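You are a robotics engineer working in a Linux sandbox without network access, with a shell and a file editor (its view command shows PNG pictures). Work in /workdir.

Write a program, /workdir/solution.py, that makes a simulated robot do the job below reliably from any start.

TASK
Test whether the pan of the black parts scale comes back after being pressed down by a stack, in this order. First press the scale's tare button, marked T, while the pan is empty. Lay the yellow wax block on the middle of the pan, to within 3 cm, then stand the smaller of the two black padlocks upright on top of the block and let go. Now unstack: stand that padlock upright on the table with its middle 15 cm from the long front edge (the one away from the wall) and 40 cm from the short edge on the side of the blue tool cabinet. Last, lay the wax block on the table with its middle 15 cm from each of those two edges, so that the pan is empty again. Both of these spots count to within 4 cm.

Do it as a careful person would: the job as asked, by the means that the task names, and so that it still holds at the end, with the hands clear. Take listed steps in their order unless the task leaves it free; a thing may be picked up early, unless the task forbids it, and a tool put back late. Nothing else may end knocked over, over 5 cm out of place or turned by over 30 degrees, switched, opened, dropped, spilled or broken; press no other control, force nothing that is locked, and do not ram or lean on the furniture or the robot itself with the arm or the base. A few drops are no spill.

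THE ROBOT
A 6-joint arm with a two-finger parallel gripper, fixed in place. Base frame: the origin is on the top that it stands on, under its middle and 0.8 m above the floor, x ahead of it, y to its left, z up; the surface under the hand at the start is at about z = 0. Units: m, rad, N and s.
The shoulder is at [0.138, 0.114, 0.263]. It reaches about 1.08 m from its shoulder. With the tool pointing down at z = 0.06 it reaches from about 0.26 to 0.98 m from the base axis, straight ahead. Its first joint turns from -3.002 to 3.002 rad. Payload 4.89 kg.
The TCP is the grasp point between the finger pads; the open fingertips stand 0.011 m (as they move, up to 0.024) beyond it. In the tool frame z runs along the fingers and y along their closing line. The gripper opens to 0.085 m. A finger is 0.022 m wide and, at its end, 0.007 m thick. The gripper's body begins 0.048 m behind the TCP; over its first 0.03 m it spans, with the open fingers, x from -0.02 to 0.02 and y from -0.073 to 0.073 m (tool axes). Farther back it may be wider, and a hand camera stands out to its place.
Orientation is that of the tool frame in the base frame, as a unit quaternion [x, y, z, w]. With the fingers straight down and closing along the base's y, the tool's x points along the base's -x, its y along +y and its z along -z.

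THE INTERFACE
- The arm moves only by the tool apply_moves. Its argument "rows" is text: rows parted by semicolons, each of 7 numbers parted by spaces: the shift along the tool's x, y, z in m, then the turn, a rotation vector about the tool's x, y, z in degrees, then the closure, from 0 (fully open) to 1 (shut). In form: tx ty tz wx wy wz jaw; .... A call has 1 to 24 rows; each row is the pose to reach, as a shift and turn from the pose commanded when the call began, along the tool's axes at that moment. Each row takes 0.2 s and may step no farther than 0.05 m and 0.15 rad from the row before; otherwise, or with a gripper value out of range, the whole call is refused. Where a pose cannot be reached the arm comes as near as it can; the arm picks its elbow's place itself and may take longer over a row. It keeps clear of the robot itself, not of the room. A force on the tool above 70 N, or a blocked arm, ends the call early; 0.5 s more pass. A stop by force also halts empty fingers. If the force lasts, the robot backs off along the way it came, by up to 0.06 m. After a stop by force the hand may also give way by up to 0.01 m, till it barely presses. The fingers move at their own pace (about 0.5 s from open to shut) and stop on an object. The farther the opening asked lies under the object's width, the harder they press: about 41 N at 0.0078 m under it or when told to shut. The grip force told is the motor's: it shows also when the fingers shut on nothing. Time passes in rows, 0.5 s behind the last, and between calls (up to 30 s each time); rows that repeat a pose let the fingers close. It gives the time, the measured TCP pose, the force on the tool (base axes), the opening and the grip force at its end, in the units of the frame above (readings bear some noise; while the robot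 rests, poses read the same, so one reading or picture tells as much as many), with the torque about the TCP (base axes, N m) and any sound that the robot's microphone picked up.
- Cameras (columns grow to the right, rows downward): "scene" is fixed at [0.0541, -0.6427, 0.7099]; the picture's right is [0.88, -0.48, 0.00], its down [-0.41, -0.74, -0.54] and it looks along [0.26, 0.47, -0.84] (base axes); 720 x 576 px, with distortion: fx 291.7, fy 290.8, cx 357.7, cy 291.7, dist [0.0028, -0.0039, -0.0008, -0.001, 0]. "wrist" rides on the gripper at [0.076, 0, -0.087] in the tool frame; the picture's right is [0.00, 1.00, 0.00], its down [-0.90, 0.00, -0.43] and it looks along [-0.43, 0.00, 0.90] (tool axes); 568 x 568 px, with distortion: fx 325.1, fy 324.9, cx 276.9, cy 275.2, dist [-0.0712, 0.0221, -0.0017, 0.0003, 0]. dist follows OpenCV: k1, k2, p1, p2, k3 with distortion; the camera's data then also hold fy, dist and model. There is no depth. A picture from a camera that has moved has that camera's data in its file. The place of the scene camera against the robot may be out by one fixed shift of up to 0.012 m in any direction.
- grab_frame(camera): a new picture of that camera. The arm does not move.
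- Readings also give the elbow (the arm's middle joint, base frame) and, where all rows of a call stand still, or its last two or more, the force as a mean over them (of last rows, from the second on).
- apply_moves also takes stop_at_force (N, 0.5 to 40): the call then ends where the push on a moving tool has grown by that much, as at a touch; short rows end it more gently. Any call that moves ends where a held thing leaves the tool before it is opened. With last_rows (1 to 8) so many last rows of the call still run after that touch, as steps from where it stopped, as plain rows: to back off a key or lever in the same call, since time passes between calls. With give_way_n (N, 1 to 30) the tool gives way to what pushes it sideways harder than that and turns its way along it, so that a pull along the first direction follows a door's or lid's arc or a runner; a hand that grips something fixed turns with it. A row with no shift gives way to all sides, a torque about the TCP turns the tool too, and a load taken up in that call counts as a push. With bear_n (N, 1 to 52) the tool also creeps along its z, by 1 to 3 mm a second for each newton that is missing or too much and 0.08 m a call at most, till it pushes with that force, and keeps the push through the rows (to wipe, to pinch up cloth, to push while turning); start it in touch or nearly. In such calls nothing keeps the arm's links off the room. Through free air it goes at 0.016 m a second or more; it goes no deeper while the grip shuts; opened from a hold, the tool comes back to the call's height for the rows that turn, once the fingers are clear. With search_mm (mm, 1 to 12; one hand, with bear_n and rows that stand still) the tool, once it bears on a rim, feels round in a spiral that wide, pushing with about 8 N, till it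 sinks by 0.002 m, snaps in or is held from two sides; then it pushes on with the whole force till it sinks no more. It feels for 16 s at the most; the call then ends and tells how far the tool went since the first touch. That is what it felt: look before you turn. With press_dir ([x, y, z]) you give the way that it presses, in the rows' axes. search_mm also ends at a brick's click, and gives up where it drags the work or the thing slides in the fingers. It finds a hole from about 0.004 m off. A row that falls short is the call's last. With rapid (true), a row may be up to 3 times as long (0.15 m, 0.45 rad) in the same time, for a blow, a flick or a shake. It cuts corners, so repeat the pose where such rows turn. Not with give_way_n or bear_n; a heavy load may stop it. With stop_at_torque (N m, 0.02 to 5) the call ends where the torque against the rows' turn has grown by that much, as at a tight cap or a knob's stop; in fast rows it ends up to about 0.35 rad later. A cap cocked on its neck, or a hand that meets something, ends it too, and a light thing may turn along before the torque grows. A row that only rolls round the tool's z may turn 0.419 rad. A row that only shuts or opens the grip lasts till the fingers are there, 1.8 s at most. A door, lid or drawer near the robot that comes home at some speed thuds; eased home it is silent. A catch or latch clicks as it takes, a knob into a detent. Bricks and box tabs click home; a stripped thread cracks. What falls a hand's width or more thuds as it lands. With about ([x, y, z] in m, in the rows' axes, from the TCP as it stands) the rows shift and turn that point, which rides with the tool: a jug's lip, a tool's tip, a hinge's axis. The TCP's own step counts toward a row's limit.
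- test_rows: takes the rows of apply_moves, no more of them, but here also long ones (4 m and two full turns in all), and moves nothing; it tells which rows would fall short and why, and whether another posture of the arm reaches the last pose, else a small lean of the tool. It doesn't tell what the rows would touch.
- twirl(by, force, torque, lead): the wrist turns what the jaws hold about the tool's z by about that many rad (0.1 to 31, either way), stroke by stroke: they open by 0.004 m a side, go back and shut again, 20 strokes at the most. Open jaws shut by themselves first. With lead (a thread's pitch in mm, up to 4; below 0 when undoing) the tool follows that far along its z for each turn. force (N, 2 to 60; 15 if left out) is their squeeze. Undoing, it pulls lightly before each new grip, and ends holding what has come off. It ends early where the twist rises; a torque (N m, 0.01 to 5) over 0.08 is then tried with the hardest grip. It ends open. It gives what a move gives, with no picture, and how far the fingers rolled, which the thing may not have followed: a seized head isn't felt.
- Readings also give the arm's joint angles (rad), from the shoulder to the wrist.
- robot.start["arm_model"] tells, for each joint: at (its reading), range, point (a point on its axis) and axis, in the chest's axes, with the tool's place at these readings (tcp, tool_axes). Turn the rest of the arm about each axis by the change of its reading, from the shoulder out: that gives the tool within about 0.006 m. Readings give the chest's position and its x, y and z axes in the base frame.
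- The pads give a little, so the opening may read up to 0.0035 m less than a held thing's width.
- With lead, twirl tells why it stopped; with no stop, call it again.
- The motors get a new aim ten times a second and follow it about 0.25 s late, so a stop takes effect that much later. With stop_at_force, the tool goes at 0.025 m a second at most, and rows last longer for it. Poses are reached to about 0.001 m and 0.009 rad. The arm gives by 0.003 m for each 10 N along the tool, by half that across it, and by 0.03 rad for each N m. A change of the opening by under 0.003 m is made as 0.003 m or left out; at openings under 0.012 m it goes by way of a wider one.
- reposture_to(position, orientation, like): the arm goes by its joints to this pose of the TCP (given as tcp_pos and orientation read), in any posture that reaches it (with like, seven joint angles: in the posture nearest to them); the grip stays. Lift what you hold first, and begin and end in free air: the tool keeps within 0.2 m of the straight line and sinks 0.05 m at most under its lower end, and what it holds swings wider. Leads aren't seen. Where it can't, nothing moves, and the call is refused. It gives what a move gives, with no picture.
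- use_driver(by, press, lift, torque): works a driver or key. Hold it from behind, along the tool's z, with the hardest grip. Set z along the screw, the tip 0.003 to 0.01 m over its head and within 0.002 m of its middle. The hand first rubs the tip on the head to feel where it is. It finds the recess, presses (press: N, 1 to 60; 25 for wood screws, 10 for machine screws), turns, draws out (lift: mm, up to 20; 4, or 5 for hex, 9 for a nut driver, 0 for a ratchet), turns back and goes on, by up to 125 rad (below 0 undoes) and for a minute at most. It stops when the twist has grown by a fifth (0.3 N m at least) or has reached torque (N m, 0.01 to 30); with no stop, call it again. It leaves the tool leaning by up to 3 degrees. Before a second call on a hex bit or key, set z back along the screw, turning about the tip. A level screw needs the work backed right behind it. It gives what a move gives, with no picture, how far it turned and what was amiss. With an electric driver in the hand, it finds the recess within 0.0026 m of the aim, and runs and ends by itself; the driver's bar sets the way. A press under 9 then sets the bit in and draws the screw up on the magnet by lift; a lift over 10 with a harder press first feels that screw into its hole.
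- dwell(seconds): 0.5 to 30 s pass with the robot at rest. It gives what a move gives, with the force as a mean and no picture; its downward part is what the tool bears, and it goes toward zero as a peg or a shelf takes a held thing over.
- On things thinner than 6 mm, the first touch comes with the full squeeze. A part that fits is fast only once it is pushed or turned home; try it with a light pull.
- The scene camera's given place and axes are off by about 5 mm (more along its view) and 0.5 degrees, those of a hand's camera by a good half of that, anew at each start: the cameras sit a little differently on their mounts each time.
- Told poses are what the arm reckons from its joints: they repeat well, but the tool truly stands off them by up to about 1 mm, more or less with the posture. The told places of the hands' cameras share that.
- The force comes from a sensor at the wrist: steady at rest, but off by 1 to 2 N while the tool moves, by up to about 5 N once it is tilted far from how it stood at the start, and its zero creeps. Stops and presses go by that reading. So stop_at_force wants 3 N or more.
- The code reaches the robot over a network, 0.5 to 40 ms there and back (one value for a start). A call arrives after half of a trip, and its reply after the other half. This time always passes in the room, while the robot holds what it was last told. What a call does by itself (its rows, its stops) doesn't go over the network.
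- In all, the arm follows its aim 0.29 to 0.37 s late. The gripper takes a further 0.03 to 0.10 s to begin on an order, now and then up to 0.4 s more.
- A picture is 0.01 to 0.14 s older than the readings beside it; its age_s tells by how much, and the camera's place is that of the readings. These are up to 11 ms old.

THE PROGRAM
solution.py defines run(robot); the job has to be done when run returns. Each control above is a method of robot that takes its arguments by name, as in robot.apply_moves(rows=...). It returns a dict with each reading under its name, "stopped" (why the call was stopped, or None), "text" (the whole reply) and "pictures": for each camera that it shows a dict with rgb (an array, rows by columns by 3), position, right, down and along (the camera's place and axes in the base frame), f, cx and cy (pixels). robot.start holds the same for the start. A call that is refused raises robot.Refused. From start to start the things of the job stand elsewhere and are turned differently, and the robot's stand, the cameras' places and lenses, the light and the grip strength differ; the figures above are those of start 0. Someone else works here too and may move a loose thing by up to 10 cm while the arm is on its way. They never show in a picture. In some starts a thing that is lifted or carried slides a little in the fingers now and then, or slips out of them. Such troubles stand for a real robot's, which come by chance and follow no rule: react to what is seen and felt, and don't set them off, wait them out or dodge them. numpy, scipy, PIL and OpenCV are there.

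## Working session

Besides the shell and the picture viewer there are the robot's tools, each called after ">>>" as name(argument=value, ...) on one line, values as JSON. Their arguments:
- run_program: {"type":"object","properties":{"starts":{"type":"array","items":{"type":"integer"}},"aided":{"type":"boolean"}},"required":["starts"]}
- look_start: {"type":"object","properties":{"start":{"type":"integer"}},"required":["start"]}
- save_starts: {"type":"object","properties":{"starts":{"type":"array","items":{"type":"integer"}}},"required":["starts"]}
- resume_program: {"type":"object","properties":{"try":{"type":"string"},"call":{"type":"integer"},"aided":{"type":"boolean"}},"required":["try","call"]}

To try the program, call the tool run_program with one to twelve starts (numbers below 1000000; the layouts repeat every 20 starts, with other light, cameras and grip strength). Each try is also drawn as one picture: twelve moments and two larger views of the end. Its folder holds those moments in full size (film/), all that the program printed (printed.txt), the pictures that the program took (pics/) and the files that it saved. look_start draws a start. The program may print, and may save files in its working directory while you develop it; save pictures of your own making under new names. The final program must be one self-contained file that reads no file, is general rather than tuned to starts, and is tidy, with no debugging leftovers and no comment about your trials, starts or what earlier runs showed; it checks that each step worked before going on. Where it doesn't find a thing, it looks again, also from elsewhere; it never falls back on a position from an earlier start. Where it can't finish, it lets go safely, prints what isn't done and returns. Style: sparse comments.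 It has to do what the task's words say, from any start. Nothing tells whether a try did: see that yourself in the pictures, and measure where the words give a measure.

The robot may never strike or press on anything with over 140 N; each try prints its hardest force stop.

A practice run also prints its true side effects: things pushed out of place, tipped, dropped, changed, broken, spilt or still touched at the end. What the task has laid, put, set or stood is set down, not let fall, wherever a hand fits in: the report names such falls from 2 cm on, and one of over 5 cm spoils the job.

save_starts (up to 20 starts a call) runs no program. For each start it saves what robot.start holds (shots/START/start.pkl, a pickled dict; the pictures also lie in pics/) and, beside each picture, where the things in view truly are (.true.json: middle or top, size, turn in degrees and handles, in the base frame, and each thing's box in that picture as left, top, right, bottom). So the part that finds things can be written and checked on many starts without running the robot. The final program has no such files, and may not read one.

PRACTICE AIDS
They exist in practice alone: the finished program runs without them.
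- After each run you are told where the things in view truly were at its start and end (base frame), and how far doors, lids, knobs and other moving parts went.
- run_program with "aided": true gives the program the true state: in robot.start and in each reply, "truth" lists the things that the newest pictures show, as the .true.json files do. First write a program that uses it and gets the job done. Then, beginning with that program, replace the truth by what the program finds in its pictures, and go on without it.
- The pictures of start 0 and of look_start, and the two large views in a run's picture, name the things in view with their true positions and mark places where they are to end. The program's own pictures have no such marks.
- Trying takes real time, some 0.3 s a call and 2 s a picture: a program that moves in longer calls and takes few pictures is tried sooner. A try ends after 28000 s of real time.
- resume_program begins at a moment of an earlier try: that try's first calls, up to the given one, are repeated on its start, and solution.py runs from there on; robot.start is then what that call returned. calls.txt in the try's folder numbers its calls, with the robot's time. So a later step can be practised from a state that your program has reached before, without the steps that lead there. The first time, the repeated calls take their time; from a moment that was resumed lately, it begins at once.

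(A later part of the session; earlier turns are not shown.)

```bash
cd /workdir && sed -n 1,520p solution.py
```

```text
"""Tare the parts scale, stack the wax block and the small padlock on it, and unstack them."""
import itertools
from dataclasses import dataclass, replace
from functools import cached_property, lru_cache

import cv2
import numpy as np
from scipy import ndimage, sparse
from scipy.optimize import least_squares
from scipy.sparse.csgraph import dijkstra
from scipy.spatial.transform import Rotation

UP = np.array([0.0, 0.0, 1.0])
DEG = np.pi / 180
OPEN = 0.085
CAMERA = np.array([0.076, 0.0, -0.087])
TILT = 27 * DEG                             # gains reach and lets the hand camera look straight down
STEEP = 52 * DEG                            # the tilt from which a quarter turn clears the table
HEADINGS = np.arange(0, 360, 5) * DEG
AHEAD = np.array([0.5, 0.0, 0.0])           # the middle of the arm's reach
HIGH = 0.16                                 # the hand travels at this height
TALL = 0.19                                 # and stays at this one along the wall and beside the robot
WALL_GAP = 0.27                             # the wrist keeps this far from the wall, where the lamp stands

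TABLE = np.array([1.56, 0.87])
SCALE = np.array([0.170, 0.220, 0.018])
PAN = np.array([0.0, 0.018, 0.018])         # places on the scale, in its own frame
BUTTON = np.array([0.055, -0.086, 0.021])
DISPLAY = np.array([0.0, -0.086, 0.018])
LABEL = np.array([0.0, 0.089, 0.018])
WAX = np.array([0.086, 0.056, 0.028])
WAX_TOP = np.array([0.078, 0.048])
PADLOCK = np.array([0.038, 0.015, 0.033])
SHACKLE, SHACKLE_WIRE = 0.022, 0.006
BIG_PADLOCK = np.array([0.050, 0.021, 0.037])
UPRIGHT, FLAT, PROPPED, ON_EDGE = STANCES = (0, 0), (90, 90), (90, 65), (0, 90)   # spin, then tip toward the yaw

PADLOCK_SPOT = (0.40, 0.15)                 # from the cabinet's edge, from the front edge
WAX_SPOT = (0.15, 0.15)


class Failed(Exception):
    pass


def wrap(angle):
    return (angle + np.pi) % (2 * np.pi) - np.pi


def direction(angle):
    return np.array([np.cos(angle), np.sin(angle), 0.0])


def turn_z(angle):
    c, s = np.cos(angle), np.sin(angle)
    return np.array([[c, -s, 0], [s, c, 0], [0, 0, 1]])


def apart(a, b):
    return np.hypot(a[0] - b[0], a[1] - b[1])


def ramp(value, zero, one):
    return np.clip((value - zero) / (one - zero), 0, 1)


def grid(*ranges):
    return np.stack(np.meshgrid(*ranges, indexing="ij"), -1).reshape(-1, len(ranges)).astype(float)


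def placed(place, points):
    """Points of a thing in the base frame. A place is x, y, z of its foot and its yaw; there may be many."""
    place, points = np.asarray(place), np.asarray(points)
    x, y, z, yaw = place.T.reshape((4,) + place.shape[:-1] + (1,) * (points.ndim - 1))
    a, b, c = np.moveaxis(points, -1, 0)
    return np.stack([x + np.cos(yaw) * a - np.sin(yaw) * b, y + np.sin(yaw) * a + np.cos(yaw) * b, z + c], -1)


def local(place, points):
    return (points - place[:3]) @ turn_z(place[3])


def fingertip(opening):
    """How far the fingers stand beyond the TCP."""
    return np.sqrt(0.057 ** 2 - (opening / 2 - 0.005) ** 2) - 0.0325


def hand_parts(opening):
    """Corners of the two fingers, their linkages and the palm, in the tool frame."""
    half, tip = opening / 2, fingertip(opening)
    finger = [(half, tip), (half + 0.007, tip), (half + 0.013, tip - 0.013),
              (half + 0.013, tip - 0.04), (half, tip - 0.04)]
    linkage = [(half + 0.003, tip - 0.04), (half + 0.032, tip - 0.043), (0.07, -0.075), (0.005, -0.085)]
    palm = [(-0.022, -0.048), (0.022, -0.048), (0.042, -0.08), (-0.042, -0.08)]
    return [np.array([(x, side * y, z) for x in (-width, width) for y, z in shape])
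            for shape, width, sides in ((finger, 0.011, (-1, 1)), (linkage, 0.019, (-1, 1)), (palm, 0.02, (1,)))
            for side in sides]


@dataclass
class Thing:
    size: np.ndarray
    place: np.ndarray
    stance: tuple = UPRIGHT
    score: float = 0.0

    @property
    def lying(self):
        return self.stance != UPRIGHT

    @property
    def extent(self):
        return self.size[{UPRIGHT: [0, 1, 2], ON_EDGE: [2, 1, 0]}.get(self.stance, [2, 0, 1])]

    @property
    def centre(self):
        return self.place[:3] + self.extent[2] / 2 * UP

    @property
    def top(self):
        return self.place[2] + self.extent[2]

    def covers(self, points, margin=0.0):
        return np.all(np.abs(local(self.place, points)[..., :2]) < self.extent[:2] / 2 + margin, -1)


# ---------------------------------------------------------------- arm

def tool_axes(pose):
    """A pose is x, y, z, heading (the camera's side), tilt (fingers toward it) and lean."""
    heading, tilt, lean = pose[3:]
    return Rotation.from_euler("ZXY", [heading, lean, -tilt]).as_matrix() * [1, -1, -1]


def at_height(pose, z):
    return np.r_[pose[:2], z, pose[3:]]


def eased(path, pace=1.0):
    """One pose for each row along a path, starting and ending gently."""
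    change = np.diff(path, axis=0)
    rows = np.maximum(np.linalg.norm(change[:, :3], axis=1) / 0.04, np.abs(change[:, 3:]).sum(1) / 0.13) / pace
    run = np.r_[0, np.cumsum(rows)]
    if run[-1] < 0.005:
        return []
    count = np.arange(np.ceil(run[-1] + 1.5))
    speed = np.minimum(np.minimum(count, count[::-1]) + 0.7, 2.0)
    marks = np.cumsum(speed) / speed.sum() * run[-1]
    return list(np.column_stack([np.interp(marks, run, values) for values in np.transpose(path)]))


def legs(route):
    return [pose for leg in zip(route, route[1:]) for pose in eased(leg)]


class Arm:
    def __init__(self, robot):
        self.robot = robot
        self.reading = robot.start
        self.opening = OPEN
        model = robot.start["arm_model"]
        point, axis = np.array(model["point"]), np.array(model["axis"])
        self.hub = point[0] + robot.start["chest position"]
        self.upper = np.linalg.norm(np.cross(point[3] - point[1], axis[1]))
        self.fore = np.linalg.norm(np.cross(point[4] - point[3], axis[1]))
        self.side = (point[5] - point[0]) @ axis[1]
        self.neck = (point[5] - model["tcp"]) @ axis[5]
        self.hand = (model["tcp"] - point[5]) @ axis[6]
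        self.limits = np.array(model["range"])[[0, 1, 3, 4, 5, 6]]

    @property
    def position(self):
        return np.array(self.reading["tcp_pos"])

    @property
    def axes(self):
        return Rotation.from_quat(self.reading["orientation"]).as_matrix()

    @property
    def pose(self):
        heading, lean, tilt = Rotation.from_matrix(self.axes * [1, -1, -1]).as_euler("ZXY")
        joints = self.reading["joint angles"]
        middle = joints[0] + np.pi - joints[6]
        return np.r_[self.position, middle + wrap(heading - middle), -tilt, lean]

    def joints(self, pose):
        """The six joint angles with the elbow up, or None beyond reach."""
        x, _, z = tool_axes(pose).T
        wrist = pose[:3] - self.hand * z - self.hub
        radius = np.hypot(wrist[0], wrist[1])
        if radius <= self.side:
            return None
        base = np.arctan2(wrist[1], wrist[0]) - np.arcsin(self.side / radius)
        wrist, x, z = np.array([wrist, x, z]) @ turn_z(base)
        neck = np.array([-z[2], 0, z[0]]) / np.hypot(z[0], z[2])
        out, _, up = wrist - self.neck * neck
        c = (out ** 2 + up ** 2 - self.upper ** 2 - self.fore ** 2) / (2 * self.upper * self.fore)
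        if abs(c) > 1:
            return None
        elbow = np.arccos(c)
        shoulder = np.arctan2(out, up) - np.arctan2(self.fore * np.sin(elbow), self.upper + self.fore * c)
        pitch = shoulder + elbow + np.arctan2(neck[2], neck[0])
        roll = np.arctan2(np.linalg.det([-neck, x, z]), -neck @ x)
        return np.array([base, shoulder, elbow, pitch, np.arccos(z[1]), roll])

    def wrist(self, pose):
        """The middles of the three housings between the forearm and the hand."""
        z = tool_axes(pose)[:, 2]
        across = direction(self.joints(pose)[0] + np.pi / 2)
        neck = np.cross(z, across)
        last = pose[:3] - self.hand * z
        middle = last - self.neck * neck / np.linalg.norm(neck)
        return np.array([last, middle, middle - self.side * across])

    def reaches(self, pose, spare=1.0):
        joints = self.joints(pose)
        margin = spare * np.array([0.1, 0.1, 0.24, 0.3, 0.1, 0.06])
        if joints is None or apart(pose, self.hub) < 0.235 + 0.025 * spare:
            return False
        return bool(np.all(joints > self.limits[:, 0] + margin) and np.all(joints < self.limits[:, 1] - margin))

    def unwound(self, pose):
        """The same pose with the heading counted as the last joint has to turn."""
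        joints = self.joints(pose)
        if joints is None:
            raise Failed("the arm does not reach where it is needed")
        middle = joints[0] + np.pi - joints[5]
        return np.r_[pose[:3], middle + wrap(pose[3] - middle), pose[4:]]

    def passable(self, poses):
        return (all(self.reaches(pose, 0.2) for pose in poses)
                and bool(np.all(np.abs(np.diff([self.joints(pose)[5] for pose in poses])) < 1)))

    def follow(self, poses, **options):
        """Runs the rows; tells why they were stopped, if they were."""
        for first in range(0, len(poses), 24):
            position, axes, batch = self.position, self.axes, poses[first:first + 24]
            rows = [np.r_[(pose[:3] - position) @ axes,
                          Rotation.from_matrix(axes.T @ tool_axes(pose)).as_rotvec(degrees=True),
                          1 - self.opening / OPEN] for pose in batch]
            text = "; ".join(" ".join(f"{value:.5f}" for value in row) for row in rows)
            self.reading = self.robot.apply_moves(rows=text, **options)
            if self.reading["stopped"] or np.linalg.norm(self.position - batch[-1][:3]) > 0.008:
                return self.reading["stopped"] or "fell short"
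        return None

    def line(self, pose, pace=1.0, **options):
        return self.follow(eased([self.pose, self.unwound(pose)], pace), **options)

    def vertical(self, z, pace=1.0, **options):
        return self.follow(eased([self.pose, at_height(self.pose, z)], pace), **options)

    def inward(self, pose):
        """The pose drawn to a distance from the base at which the hand turns freely."""
        offset = pose[:2] - self.hub[:2]
        radius = np.linalg.norm(offset)
        drawn = np.r_[self.hub[:2] + offset * np.clip(radius, 0.48, 0.7) / radius, pose[2:]]
        drawn[3] += 0.15 * (np.arctan2(offset[1], offset[0]) + np.pi - 0.2 - pose[3])
        return drawn

    def way(self, pose, height):
        """Up to the given height at least, across, and down to the pose."""
        start, pose = self.pose, self.unwound(pose)
        a, b = at_height(start, max(start[2], height)), at_height(pose, max(pose[2], height))
        for via in ([], [b], [a], [a, b], np.linspace(a, b, 5)):
            poses = legs([start, a, *map(self.inward, via), b, pose])
            if self.passable(poses):
                return poses
        raise Failed("the arm has no way to where it is needed")

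    def travel(self, pose, height):
        if self.follow(self.way(pose, height)) not in (None, "fell short"):
            raise Failed("the arm was stopped on its way")

    def grip(self, opening):
        self.opening = opening
        self.reading = self.robot.apply_moves(rows=f"0 0 0 0 0 0 {1 - opening / OPEN:.4f}")
        return self.reading["grip_width"]

# ---------------------------------------------------------------- pictures

def camera_axes(picture):
    return np.array([picture["right"], picture["down"], picture["along"]])


def remounted(picture, error):
    """The picture with its camera shifted and turned along its own axes."""
    axes = camera_axes(picture)
    right, down, along = Rotation.from_rotvec(error[3:]).as_matrix() @ axes
    return dict(picture, position=picture["position"] + error[:3] @ axes, right=right, down=down, along=along)


def on_table(picture, rays):
    eye, rays = np.array(picture["position"]), rays @ camera_axes(picture)
    return eye[:2] - rays[:, :2] * eye[2] / rays[:, 2:]


def wood_marks(picture):
    """Rays toward marks in the wood's grain, and their descriptors."""
    image = np.ascontiguousarray(picture["rgb"], np.uint8)
    wood = cv2.erode((image[..., 0] > 1.5 * image[..., 2] + 20).astype(np.uint8), np.ones((15, 15), np.uint8))
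    marks, looks = cv2.SIFT_create(1200, contrastThreshold=0.01).detectAndCompute(image[..., 1], wood)
    if len(marks) < 10:
        return None
    lens = np.array([[picture["f"], 0, picture["cx"]], [0, picture.get("fy", picture["f"]), picture["cy"]], [0, 0, 1]])
    rays = cv2.undistortPoints(np.array([[mark.pt] for mark in marks]), lens, np.array(picture.get("dist", [0.0] * 5)))
    return picture, np.c_[rays[:, 0], np.ones(len(rays))], looks


def mount_error(pictures):
    """How the camera is off on its mount: so that the same grain falls on the same spot in all pictures."""
    marked, pairs = filter(None, map(wood_marks, pictures)), []
    for (a, rays_a, looks_a), (b, rays_b, looks_b) in itertools.combinations(marked, 2):
        matches = cv2.BFMatcher(crossCheck=True).match(looks_a, looks_b)
        rays_a, rays_b = rays_a[[match.queryIdx for match in matches]], rays_b[[match.trainIdx for match in matches]]
        near = np.linalg.norm(on_table(a, rays_a) - on_table(b, rays_b), axis=1) < 0.035
        pairs.append((a, rays_a[near], b, rays_b[near]))

    def misfit(error):
        gaps = [(on_table(remounted(a, error), rays_a) - on_table(remounted(b, error), rays_b)).ravel()
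                for a, rays_a, b, rays_b in pairs]
        return np.concatenate(gaps + [0.1 * error])

    error = np.zeros(6)
    for tolerance in (0.005, 0.0007):
        error = least_squares(misfit, error, loss="cauchy", f_scale=tolerance, x_scale=0.003).x
    credible = (np.abs(misfit(error)) < 0.001).sum() > 120 and np.abs(error).max() < 0.025
    return error if credible else np.zeros(6)


def fleeting(method):
    """A layer that is kept for the last few pictures only."""
    return property(lru_cache(3)(method))


def through_lens(picture, rays):
    k1, k2, p1, p2, k3 = map(float, picture.get("dist", np.zeros(5)))
    depth = np.maximum(rays[..., 2], 1e-3)
    x, y = rays[..., 0] / depth, rays[..., 1] / depth
    r2 = np.minimum(x * x + y * y, 4)
    radial = 1 + r2 * (k1 + r2 * (k2 + r2 * k3))
    x, y = (x * radial + 2 * p1 * x * y + p2 * (r2 + 2 * x * x),
            y * radial + 2 * p2 * x * y + p1 * (r2 + 2 * y * y))
    return np.stack([picture["cx"] + picture["f"] * x, picture["cy"] + picture.get("fy", picture["f"]) * y], -1)


class View:
    """A picture redrawn as if its camera looked straight down. Its layers are NaN where nothing is seen."""
    HALF = 315

    def __init__(self, picture, hand=(), lettering=(), focal=325):
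        self.eye = np.array(picture["position"])
        self.yaw = np.arctan2(picture["right"][1], picture["right"][0])
        self.turn = turn_z(self.yaw)[:2, :2]
        self.focal, self.lettering = focal, lettering
        axes = camera_axes(picture)
        steps = np.arange(-self.HALF, self.HALF + 1, dtype=np.float32)[:, None] / focal
        x, y, z = (axes @ turn_z(self.yaw)).T.astype(np.float32)
        rays = steps[:, None] * x + steps * y - z
        source = through_lens(picture, rays).astype(np.float32)
        source[rays[..., 2] < 0.45 * np.linalg.norm(rays, axis=-1)] = -10
        image = np.ascontiguousarray(picture["rgb"], np.uint8)
        clear = np.ones(image.shape[:2], np.uint8)
        for part in hand:
            corners = through_lens(picture, (part - self.eye) @ axes.T)
            cv2.fillConvexPoly(clear, cv2.convexHull(corners.astype(np.int32)), 0)
        clear = cv2.erode(clear, np.ones((7, 7), np.uint8), borderValue=0)
        self.seen = cv2.remap(clear, source, None, cv2.INTER_NEAREST) > 0
        self.image = cv2.remap(image, source, None, cv2.INTER_LINEAR, borderMode=cv2.BORDER_REPLICATE)

    def pixel_size(self, z):
        return (self.eye[2] - z) / self.focal

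    def pixels(self, points):
        return (points[..., :2] - self.eye[:2]) @ self.turn / self.pixel_size(points[..., 2:]) + self.HALF

    def sample(self, layer, points, order=1):
        where = np.moveaxis(self.pixels(points), -1, 0)
        return ndimage.map_coordinates(getattr(self, layer), where, order=order, cval=np.nan)

    def shows(self, point, radius):
        return np.isfinite(self.sample("warm", point + radius * grid(*[(-1, 1)] * 3))).all()

    def disc(self, diameter):
        return cv2.getStructuringElement(cv2.MORPH_ELLIPSE, (int(diameter / self.pixel_size(0.04)) | 1,) * 2)

    def masked(self, values):
        return np.where(self.seen, values, np.nan).astype(np.float32)

    def colours(self):
        return cv2.split(cv2.GaussianBlur(self.image.astype(np.float32), (0, 0), 0.7))

    def dull(self):
        red, _, blue = self.colours()
        brightness = np.maximum(red, 2 * blue - red) / self.wood_level
        return ramp(brightness + 0.3 * np.nan_to_num(self.warm), 0.8, 0.55).astype(np.float32)

    @cached_property
    def warm(self):
        """1 on wood and wax, 0 on all that is grey, black or blue."""
        red, _, blue = self.colours()
        return self.masked(ramp((red - blue) / (red + 10), 0.2, 0.42) * ramp(red - blue, 15, 50))

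    @cached_property
    def wood_level(self):
        red = self.image[self.warm > 0.9, 0]
        return float(np.percentile(red, 70)) if red.size > 500 else 200.0

    @cached_property
    def wood_hue(self):
        return np.median(np.r_[self.yellow[self.warm > 0.9], 0.55])

    @fleeting
    def cold(self):
        return 1 - self.warm

    @fleeting
    def light(self):
        return self.masked(np.log(self.colours()[1] + 20))

    @fleeting
    def vivid(self):
        red, _, blue = self.colours()
        return self.masked(0.5 * np.log(np.maximum(red - blue, 0) + 40))

    @fleeting
    def yellow(self):
        red, green, blue = self.colours()
        return self.masked(np.clip((green - blue) / np.maximum(red - blue, 30), 0, 1))

    @fleeting
    def dark(self):
        """1 on black bodies, also where a shackle lies across them."""
        return self.masked(cv2.morphologyEx(self.dull(), cv2.MORPH_CLOSE, self.disc(0.013)))

    @fleeting
    def dim(self):
        return self.masked(-np.log(self.colours()[0] / self.wood_level + 0.2))

    @fleeting
    def tint(self):
        """A padlock's black is a little browner than the scale's."""
        red, green, _ = self.colours()
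        return self.masked(cv2.GaussianBlur(np.log((red + 15) / (green + 15)), (0, 0), 1.2))

    @fleeting
    def glint(self):
        """1 on thin bright metal. Known lettering is kept from passing for it."""
        _, green, blue = self.colours()
        white = cv2.GaussianBlur(np.minimum(green, blue), (0, 0), 0.0011 / self.pixel_size(0.04))
        glint = np.tanh(cv2.morphologyEx(white, cv2.MORPH_TOPHAT, self.disc(0.011)) / (0.35 * self.wood_level))
        for corners in self.lettering:
            cv2.fillConvexPoly(glint, cv2.convexHull(self.pixels(corners)[:, ::-1].astype(np.int32)), 0.2)
        return self.masked(glint)

    @property
    def steel_blue(self):
        red, green, blue = self.colours()
        return self.masked((red < 0.6 * blue) & (blue > 30) & (blue < 0.8 * self.wood_level)
                           & (green > 0.62 * red + 0.38 * blue) & (green < blue))

    @fleeting
    def bare(self):
        clutter = ((self.warm < 0.5) | (self.dull() > 0.8) | ~self.seen).astype(np.uint8)
        return self.masked(1 - cv2.dilate(clutter, self.disc(0.007)))


def mean_seen(values, least=0.6):
    """Mean over the last axis, marked down if less than the given share of it is seen."""
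    return np.nansum(values, -1) / np.maximum(np.isfinite(values).sum(-1), least * values.shape[-1])


def climb(score, start, step, halvings=4):
    """Pattern search for the best parameters nearby; score rates many sets of them at once."""
    moves = grid(*[(0, -size, size) if size else (0,) for size in step])
    for _ in range(40):
        values = score(start + moves)
        best = np.argmax(values)
        start = start + moves[best]
        if best == 0:
            moves, halvings = moves / 2, halvings - 1
            if not halvings:
                break
    return start, values[best]


def outline(corners, flat=None, count=64):
    """Points round a convex body whose corners appear at flat, with their outward normals."""
    flat = corners[:, :2] if flat is None else flat
    ring = cv2.convexHull(flat.astype(np.float32), returnPoints=False)[:, 0]
    ring = np.r_[ring, ring[0]]
    sides = np.diff(flat[ring], axis=0)
    lengths = np.linalg.norm(sides, axis=1)
    run = np.r_[0, np.cumsum(lengths)]
    along = (np.arange(count) + 0.5) / count * run[-1]
    side = np.searchsorted(run, along) - 1
    points = np.column_stack([np.interp(along, run, values) for values in corners[ring].T])
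    return points, np.c_[sides[side, 1], -sides[side, 0], np.zeros(count)] / lengths[side, None]


def rectangle(size, centre=(0, 0, 0)):
    return grid((-size[0] / 2, size[0] / 2), (-size[1] / 2, size[1] / 2), [0]) + centre


def drop(view, layer, places, edge, band, depths=(1, 0.6, 0.25)):
    """How much a layer falls from inside to outside at each point of an outline."""
    points, normals = edge
    offsets = band * np.array(depths)[:, None] * normals[:, None]
    values = view.sample(layer, placed(places, [points[:, None] - offsets, points[:, None] + offsets])).mean(-1)
    return values[..., 0, :] - values[..., 1, :]


def find_rectangles(view, layers, size, z, cell, count):
    """Places where some layer falls across all four sides of a level rectangle at height z."""
    shrink = min(view.pixel_size(z) / cell, 1)
    images = [cv2.resize(getattr(view, name), None, fx=shrink, fy=shrink, interpolation=cv2.INTER_AREA)
              for name in layers]
    width = len(images[0])
    cell = view.pixel_size(z) * len(view.seen) / width
    middle = (width - 1) / 2
```

```bash
cd /workdir && sed -n 520,940p solution.py
```

```text
    middle = (width - 1) / 2
    best, best_yaw = np.zeros((2, width, width), np.float32)
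    a, b = (int(round(length / 2 / cell)) for length in size[:2])
    for yaw in range(0, 180, 5):
        turn = cv2.getRotationMatrix2D((middle, middle), -yaw, 1)
        sides = np.zeros((4, width, width), np.float32)
        for image in images:
            turned = cv2.warpAffine(image, turn, (width, width), borderValue=np.nan)
            for axis, reach, box in ((0, a, (2 * b - 1, 1)), (1, b, (1, 2 * a - 1))):
                fall = np.nan_to_num(np.roll(turned, 1, axis) - np.roll(turned, -1, axis))
                fall = cv2.blur(np.clip(fall, -0.25, 0.25), box)
                for k, sign in enumerate((1, -1)):
                    sides[2 * axis + k] = np.maximum(sides[2 * axis + k], sign * np.roll(fall, -sign * reach, axis))
        score = cv2.warpAffine(np.prod(sides + 0.01, 0) ** 0.25, turn, (width, width),
                               flags=cv2.WARP_INVERSE_MAP | cv2.INTER_LINEAR)
        best_yaw[score > best] = yaw * DEG
        best = np.maximum(best, score)
    peaks = np.argwhere((best == ndimage.maximum_filter(best, b)) & (best > 0.02))
    peaks = peaks[np.argsort(-best[tuple(peaks.T)])[:count]]
    return [np.r_[view.eye[:2] + view.turn @ (peak - middle) * cell, z, view.yaw + best_yaw[tuple(peak)]]
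            for peak in peaks]


# ---------------------------------------------------------------- finding things

@dataclass
class Table:
    """Its x runs along the front edge and its y toward the wall; end is the sign of x on the cabinet's side."""
    place: np.ndarray
    end: int = 0

    def point(self, from_side, from_front):
        return placed(self.place, [self.end * (TABLE[0] / 2 - from_side), from_front - TABLE[1] / 2, 0.0])

    def inset(self, points):
        return (TABLE / 2 - np.abs(local(self.place, points)[..., :2])).min(-1)

    def from_wall(self, points):
        return TABLE[1] / 2 - local(self.place, points)[..., 1]


def table_edge(views, places, edge, band):
    return mean_seen(np.stack([drop(view, "warm", places, edge, band) for view in views], -1), 0.001)


def find_table(views):
    steps = np.arange(-1.5, 1.5, 0.04)
    points = grid(steps, steps, [0])
    wood = np.nan_to_num(np.fmax.reduce([view.sample("warm", points) for view in views]) - 0.08)
    points, wood = points[wood != 0], wood[wood != 0]
    if (wood > 0.5).sum() < 100:
        return None
    edge = outline(rectangle(TABLE), count=120)

    def cover(places):
        return np.array([ramp(Table(place).inset(points), -0.02, 0.02) @ wood for place in places]) / (wood > 0.5).sum()

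    def edged(places):
        return table_edge(views, places, edge, 0.08).mean(-1)

    middle = np.median(points[wood > 0.5], 0)
    places = np.array([climb(cover, np.r_[middle, yaw * DEG], [0.08, 0.08, 0, 8 * DEG], 3)[0]
                       for yaw in range(0, 180, 30)])
    place, fit = climb(edged, places[np.argmax(cover(places) + edged(places))], [0.02, 0.02, 0, 2 * DEG], 3)
    if local(place, np.zeros(3))[1] > 0:    # the robot is mounted at the front edge
        place[3] += np.pi
    return Table(place) if fit > 0.15 else None


def cabinet_end(views, table):
    beyond = grid(TABLE[0] / 2 + np.arange(0.04, 0.5, 0.02), np.arange(-0.5, 0.9, 0.02), [0])
    blue = {end: sum(np.nansum(view.sample("steel_blue", placed(table.place, beyond * [end, 1, 1]))) for view in views)
            for end in (1, -1)}
    end = max(blue, key=blue.get)
    return end if blue[end] > 2 * blue[-end] + 30 else 0


def fit_table(views, table):
    """Fits the front edge and the cabinet's edge; also tells how clearly the fainter one shows."""
    along = np.linspace(0.02, 0.6, 50)
    points = np.r_[grid(along, [0], [0]), grid([0], along, [0])] - np.r_[TABLE / 2, 0]
    edge = points * [-table.end, 1, 1], np.repeat([[0, -1, 0], [table.end, 0, 0]], len(along), 0)

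    def clearness(places, band):
        return table_edge(views, places, edge, band).reshape(len(places), 2, -1).mean(-1)

    place = table.place
    for band in (0.08, 0.03, 0.01):
        place, _ = climb(lambda places: clearness(places, band).sum(1), place, [band / 3, band / 3, 0, band / 3], 3)
    return Table(place, table.end), clearness(place[None], 0.012).min()


def letter_t(view, places):
    """How clearly a white T shows on the button of scales at these places."""
    stroke = np.r_[grid([-0.0025, 0, 0.0025], [0.0037], [0]), grid([0], [-0.0035, -0.001, 0.0015], [0])]
    ground = np.r_[grid([-0.003, 0.003], [-0.0035, -0.001, 0.001], [0]), grid([-0.002, 0.002], [0.0065], [0])]
    stroke, ground = (np.nan_to_num(view.sample("light", placed(places, BUTTON + points)), nan=blind)
                      for points, blind in ((stroke, 0), (ground, 9)))
    return (stroke.mean(-1) + stroke.min(-1) - ground.mean(-1) - ground.max(-1)) / 2


def fit_button(view, place):
    """Shifts the scale to where its T shows best."""
    steps = np.arange(-0.012, 0.0121, 0.0007)
    places = place + grid(steps, steps, [0], [0])
    scores = letter_t(view, places)
    return Thing(SCALE, places[scores.argmax()], score=scores.max())


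def fit_scale(view, place):
    """Fits the outline of a black slab that has a light display at one end."""
    arc = np.array([direction(angle) for angle in np.arange(0, 360, 15) * DEG])
    corners = rectangle(SCALE - 0.036, [0, 0, SCALE[2] - 0.004])[:, None] + 0.018 * arc
    edge = outline(corners.reshape(-1, 3), count=100)
    for band in (0.02, 0.008):
        place, fit = climb(lambda places: mean_seen(drop(view, "cold", places, edge, band), 0.8),
                           place, [band / 3, band / 3, 0, band * 3])
    display = outline(rectangle([0.066, 0.024], DISPLAY))
    places = np.array([place, place + [0, 0, 0, np.pi]])
    lit = mean_seen(np.tanh(drop(view, "light", places, display, 0.008) / 0.3))
    return Thing(SCALE, places[lit.argmax()], score=fit * ramp(lit.max(), 0, 0.4))


def find_scale(view):
    places = find_rectangles(view, ["cold"], SCALE, SCALE[2], 0.006, 3)
    return [fit_scale(view, place * [1, 1, 0, 1]) for place in places]


def fit_wax(view, place):
    """Fits the top face. The score is near 1 for a plain yellow face with an edge all round."""
    edge = outline(rectangle(WAX_TOP, WAX[2] * UP))

    def falls(places, width):
        band = width * view.pixel_size(WAX[2])
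        return np.maximum(drop(view, "light", places, edge, band), drop(view, "vivid", places, edge, band))

    for width in (8, 4):
        place, _ = climb(lambda places: mean_seen(np.arcsinh(falls(places, width) / 0.1)),
                         place, [0.0015, 0.0015, 0, 2 * DEG], 3)
    face = placed(place, grid(np.linspace(-0.38, 0.38, 11), np.linspace(-0.34, 0.34, 7), [1]) * WAX)
    hue = view.sample("yellow", face)
    if np.isfinite(hue).mean() < 0.5:
        return Thing(WAX, place)
    return Thing(WAX, place, score=mean_seen(ramp(falls(place, 5), 0.02, 0.1), 0.8)
                 * ramp(np.nanpercentile(hue + view.sample("cold", face) * 9, 15) - view.wood_hue, -0.04, 0.03)
                 * ramp(np.nanmean(view.sample("warm", face)), 0.3, 0.6))


def find_wax(view, support):
    found = []
    for level in (0.0, SCALE[2]):
        for place in find_rectangles(view, ["light", "vivid", "yellow"], WAX_TOP, level + WAX[2], 0.0025, 4):
            floors = support(placed(place, rectangle(WAX / 2)))
            place[2] = np.maximum(floors, 0).mean()
            if floors.max() >= 0 and abs(place[2] - level) < 0.01:
                found.append(fit_wax(view, place))
    return found


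def unmoved(view, wax):
    """Whether what shows of the block on the black pan still fills its outline."""
    edge = outline(rectangle(WAX, 0.75 * WAX[2] * UP))
    return mean_seen(drop(view, "warm", wax.place, edge, 0.009, [1]), 0.25) > 0.6


def padlock_shape(size, stance):
    """Points on the body's skin, inside the body and along the shackle, in the frame of the place."""
    width, thickness, height = size
    angles = np.arange(0, 360, 15) * DEG
    section = np.c_[np.cos(angles), np.sin(angles)]
    section = np.sign(section) * np.abs(section) ** 0.55 * [width / 2, thickness / 2]
    skin = np.array([(x, y, z) for z in (-height / 2, height / 2) for x, y in section])
    radius = 0.305 * width
    angles = np.linspace(0, np.pi, 9)
    shackle = np.c_[radius * np.cos(angles), 0 * angles, height / 2 + radius * (0.66 + np.sin(angles))]
    if stance == UPRIGHT:
        core, shackle = grid([-0.3, 0, 0.3], [0], [-0.3, 0.3]) * size, shackle[1:-1]
    else:
        core = grid([-0.36, 0, 0.36], [0], [-0.38, 0, 0.38]) * size
        shackle = np.r_[shackle, grid([-radius, radius], [0], [height / 2 + 0.3 * radius])]
    turn = Rotation.from_euler("zy", stance, degrees=True)
    return [turn.apply(points) - turn.apply(skin)[:, 2].min() * UP for points in (skin, core, shackle)]


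def padlock_likeness(views, core, shackle, outlined):
    """Up to 1 for a bright shackle on a dark body, up to 2 if that body also stands out from its ground."""
    shiny = [mean_seen(view.sample("glint", shackle), 0.8) for view in views]
    dark = [mean_seen(view.sample("dark", core), 0.8) for view in views]
    return ((np.mean(shiny, 0) + np.min(shiny, 0)) / 2 + np.mean(outlined, 0)) * ramp(np.mean(dark, 0), 0.4, 0.8)


def standing_out(view, places, edge, band, depths=(1, 0.6, 0.25)):
    dark, dim, tint = (drop(view, layer, places, edge, band, depths) for layer in ("dark", "dim", "tint"))
    return mean_seen(np.maximum((dark + np.tanh(dim / 0.5)) / 2, 0.8 * np.tanh(tint / 0.08)), 0.8)


def fit_padlock(views, padlock):
    count = len(views)
    views = [view for view in views if view.shows(padlock.centre, 0.012)] or views
    skin, core, shackle = padlock_shape(padlock.size, padlock.stance)
    place = padlock.place
    for band in (0.005, 0.003):
        edges = [outline(skin, view.pixels(placed(place, skin)) @ turn_z(place[3] - view.yaw)[:2, :2], 40)
                 for view in views]

        def score(places):
            outlined = [standing_out(view, places, edge, band) for view, edge in zip(views, edges)]
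            return padlock_likeness(views, placed(places, core), placed(places, shackle), outlined)
        place, fit = climb(score, place, [band / 2, band / 2, 0, 6 * DEG], 3)
    return replace(padlock, place=place, score=fit * np.sqrt(len(views) / count))


def find_padlocks(views, support, middle, reach, stances):
    """The best fits of the small padlock round a point."""
    steps = np.arange(-reach, reach, 0.003)
    spots = grid(middle[0] + steps, middle[1] + steps, [0], [0])
    spots[:, 2] = support(spots[:, :3])
    spots = spots[spots[:, 2] >= 0]
    near = placed(spots, grid([-0.005, 0.005], [-0.005, 0.005], [0.012]))
    spots = spots[mean_seen(np.concatenate([view.sample("dark", near) for view in views], -1), 0.5) > 0.3]
    found = []
    for stance in stances if len(spots) else ():
        skin, core, shackle = padlock_shape(PADLOCK, stance)
        edge = outline(skin * [1, 1, 0] + skin[:, 2].mean() * UP, count=12)
        turns = grid([0], [0], [0], np.arange(0, 180 if stance == UPRIGHT else 360, 12) * DEG)
        scores = np.array([padlock_likeness(views, placed(spots + turn, core), placed(spots + turn, shackle),
                                            [0.6 * standing_out(views[0], spots + turn, edge, 0.005, [1])])
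                           for turn in turns])
        best = scores.max(0)
        for _ in range(5):
            k = np.argmax(best)
            if best[k] < 0.15:
                break
            found.append(fit_padlock(views, Thing(PADLOCK, spots[k] + turns[scores[:, k].argmax()], stance)))
            best[np.linalg.norm(spots - spots[k], axis=1) < 0.012] = 0
    return found


def on_bare_wood(views, thing):
    """1 if wood shows round a thing, down to a half if it is part of something larger."""
    ring = placed(thing.place, [0.045 * direction(angle) for angle in HEADINGS])
    return 0.5 + 0.5 * ramp(mean_seen(np.concatenate([view.sample("warm", ring) for view in views]), 0.3), 0.3, 0.65)


def likeliest(things, count, least=0.4):
    """The best fits that are at different places."""
    kept = []
    for thing in sorted(things, key=lambda thing: -thing.score):
        if thing.score >= least and all(apart(thing.place, other.place) > 0.03 for other in kept):
            kept.append(thing)
    return kept[:count]


def best_of(things, least):
    return next(iter(likeliest(things, 1, least)), None)


# ---------------------------------------------------------------- room to move

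class Clutter:
    """Heights of what stands on the table: the space through which no picture shows bare wood."""
    CELL = 0.005

    def __init__(self, table, views):
        self.table = table
        xs, ys = (np.arange(-half, half, self.CELL) for half in TABLE / 2)
        self.points = placed(table.place, grid(xs, ys, [0])).reshape(len(xs), len(ys), 3)
        self.inset = table.inset(self.points)
        levels = np.arange(0, 0.12, 0.003)
        self.heights = self.fixed = np.where(self.inset > 0.02, levels[-1], 0)
        for view in views:
            for lower, z in zip(levels, levels[1:]):
                solid = self.fixed >= z
                free = view.sample("bare", self.points[solid] + z * UP, 0) > 0.5
                self.fixed[solid] = np.where(free, lower, self.fixed[solid])

    def level(self, thing, height, margin):
        self.fixed[thing.covers(self.points, margin)] = height

    def occupy(self, things):
        self.heights = self.fixed.copy()
        for thing in things:
            self.heights[thing.covers(self.points, 0.004)] = thing.top + SHACKLE * (thing.size is PADLOCK)

    def below(self, points, heights):
        cells = (local(self.table.place, points)[..., :2] + TABLE / 2) / self.CELL
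        return ndimage.map_coordinates(heights, np.moveaxis(cells, -1, 0), order=1)

    def distance(self, point):
        return np.linalg.norm(self.points[..., :2] - point[:2], axis=-1)

    def room(self, level=0.0):
        """How far a free surface at this level reaches round each cell."""
        return ndimage.distance_transform_edt((self.heights == level) & (self.inset > 0.02)) * self.CELL

    def cheapest(self, cost):
        return self.points.reshape(-1, 3)[cost.argmin()]

    def route(self, start, end, hazard):
        """A smooth way that keeps to bare wood and away from the edges, in case the load falls."""
        cost = (1 + hazard + 4 * np.exp(-self.room() / 0.03) + 30 * np.exp(-self.inset / 0.04)
                + 700 * ndimage.gaussian_filter(np.maximum(self.heights - SCALE[2], 0), 8))[::3, ::3]
        points = self.points[::3, ::3].reshape(-1, 3)
        index = np.arange(cost.size).reshape(cost.shape)
        pairs = [(index[1:], index[:-1]), (index[:, 1:], index[:, :-1]),
                 (index[1:, 1:], index[:-1, :-1]), (index[1:, :-1], index[:-1, 1:])]
        a, b = (np.concatenate([pair[side].ravel() for pair in pairs]) for side in (0, 1))
        weights = np.linalg.norm(points[a] - points[b], axis=1) * (cost.flat[a] + cost.flat[b])
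        first, last = (np.linalg.norm(points[:, :2] - point[:2], axis=1).argmin() for point in (start, end))
        _, onward = dijkstra(sparse.csr_matrix((weights, (a, b)), (cost.size,) * 2), False, last, True)
        cells = [first]
        while cells[-1] != last:
            cells.append(onward[cells[-1]])
        way = ndimage.gaussian_filter1d(points[[first] * 2 + cells + [last] * 2, :2], 2.5, 0, mode="nearest")
        return way + np.linspace(start[:2] - way[0], end[:2] - way[-1], len(way))


def hand_points(opening):
    """Points on the fingers, their linkages, the camera and the housings, in the tool frame."""
    half, tip = opening / 2, fingertip(opening)
    points = np.r_[grid([-0.011, 0, 0.011], half + np.array([0, 0.008]), [tip]),
                   grid([-0.011, 0.011], half + np.array([0, 0.014]), [tip - 0.013, tip - 0.027]),
                   grid([-0.019, 0.019], half + np.array([0, 0.016, 0.032]), [tip - 0.041]),
                   grid([-0.02, 0.02], [0, 0.035, 0.073], [-0.05, -0.075]),
                   grid([-0.056, -0.038, 0.062, 0.08, 0.099], [0, 0.017], [-0.083, -0.1, -0.125]),
                   grid([-0.042, 0.042], [0, 0.03], [-0.11, -0.14, -0.17, -0.2])]
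    return np.r_[points, points * [1, -1, 1]]


@dataclass
class Grasp:
    thing: Thing
    pose: np.ndarray
    width: float
    quarter: int                            # the hand's heading against the thing's yaw, in right angles

    @property
    def opening(self):
        return min(self.width + 0.025, OPEN)

    @property
    def rights(self):
        """Whether a quarter turn of the hand stands the thing up."""
        return self.thing.lying and self.quarter == 2 and self.pose[4] > STEEP - DEG

    @property
    def held(self):
        """The thing's centre in the tool frame."""
        return (self.thing.centre - self.pose[:3]) @ tool_axes(self.pose)

    def release(self, spot, heading):
        """The pose that rests the thing on a spot."""
        pose = np.r_[spot, heading, self.pose[4] - np.pi / 2 * self.rights, 0]
        height = self.thing.size[2] if self.rights else self.thing.extent[2]
        pose[:3] += height / 2 * UP - tool_axes(pose) @ self.held
        return pose


def grasp_of(thing, quarter, gap, tilt, lean=0.0, skew=0.0):
    """The pads' ends meet the middle of the thing, their lowest corner a gap above its foot."""
    width, middle = thing.extent[1 - quarter % 2], thing.place[:3]
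    if thing.lying and quarter % 2:
        width, middle = width + SHACKLE, placed(thing.place, [SHACKLE / 2, 0, 0])
    elif gap > thing.extent[2]:
        width = SHACKLE_WIRE + 0.61 * width * (quarter % 2)
    pose = np.r_[middle, thing.place[3] + quarter * np.pi / 2 + skew, tilt, lean]
    axes, tip = tool_axes(pose), fingertip(width)
    pose[:2] -= axes[:2, 2] * (tip - 0.011)
    pose[2] += gap + np.abs(axes[2]) @ [0.011, width / 2 + 0.02, tip]
    return Grasp(thing, pose, width, quarter)


def grasps(thing):
    """Ways to take a thing, each with its awkwardness, the handiest first."""
    if thing.size is WAX:
        quarters, gaps, leans = {0: 0, 2: 0}, {0.006: 0, 0.013: 8}, (0, 4, 8, 12)
    elif thing.lying:
        quarters, gaps, leans = {0: 0, 1: 30, 2: 0, 3: 30}, {thing.extent[2] * 0.4 - 0.004: 0}, (0, 3)
    else:
        quarters, gaps, leans = {0: 0, 1: 35, 2: 0, 3: 35}, {0.008: 0, 0.014: 6, 0.035: 20}, (0, 4, 8)
    tilts = {tilt * DEG: abs(tilt - TILT / DEG) * 0.6 for tilt in (-30, -20, -10, 0, 15, 27, 33, 41, STEEP / DEG)}
    options = []
    for quarter, gap, tilt, lean, skew in itertools.product(quarters, gaps, tilts, leans, (0, 5, 10)):
        cost = quarters[quarter] + gaps[gap] + tilts[tilt] + 1.5 * lean + 0.8 * skew
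        if thing.lying and not (quarter == 2 and tilt > STEEP - DEG):
            cost += 35
        options += [(cost, quarter, gap, tilt, a * DEG, b * DEG) for a in {lean, -lean} for b in {skew, -skew}]
    for cost, *option in sorted(options):
        yield cost, grasp_of(thing, *option)


# ---------------------------------------------------------------- the job

class Job:
    def __init__(self, robot):
        self.robot = robot
        self.arm = Arm(robot)
        self.table = self.clutter = self.scale = self.wax = self.padlock = self.grasp = None
        self.bigger, self.missed = [], []
        self.mount = np.zeros(6)
        self.drew_out = False

    # looking

    def hand_view(self, picture):
        arm = self.arm
        hand = [arm.position + part @ arm.axes.T for part in hand_parts(arm.reading["grip_width"])]
        fields = [((0.052, 0.018), LABEL), ((0.076, 0.034), DISPLAY), ((0.02, 0.02), BUTTON)] if self.scale else []
        lettering = [placed(self.scale.place, rectangle(*field)) for field in fields]
        return View(remounted(picture, self.mount), hand, lettering)

    def picture(self, camera):
        return self.robot.grab_frame(camera=camera)["pictures"][camera]

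    def snap(self):
        return self.hand_view(self.picture("wrist"))

    def allowed(self, pose, spare=1.0):
        """Within reach, also at the height of travel, and clear of what stands along the wall."""
        return (self.arm.reaches(pose, spare) and self.arm.reaches(at_height(pose, max(pose[2], HIGH)), spare)
                and (self.table is None or self.table.from_wall(self.arm.wrist(pose)).min() > WALL_GAP))
```

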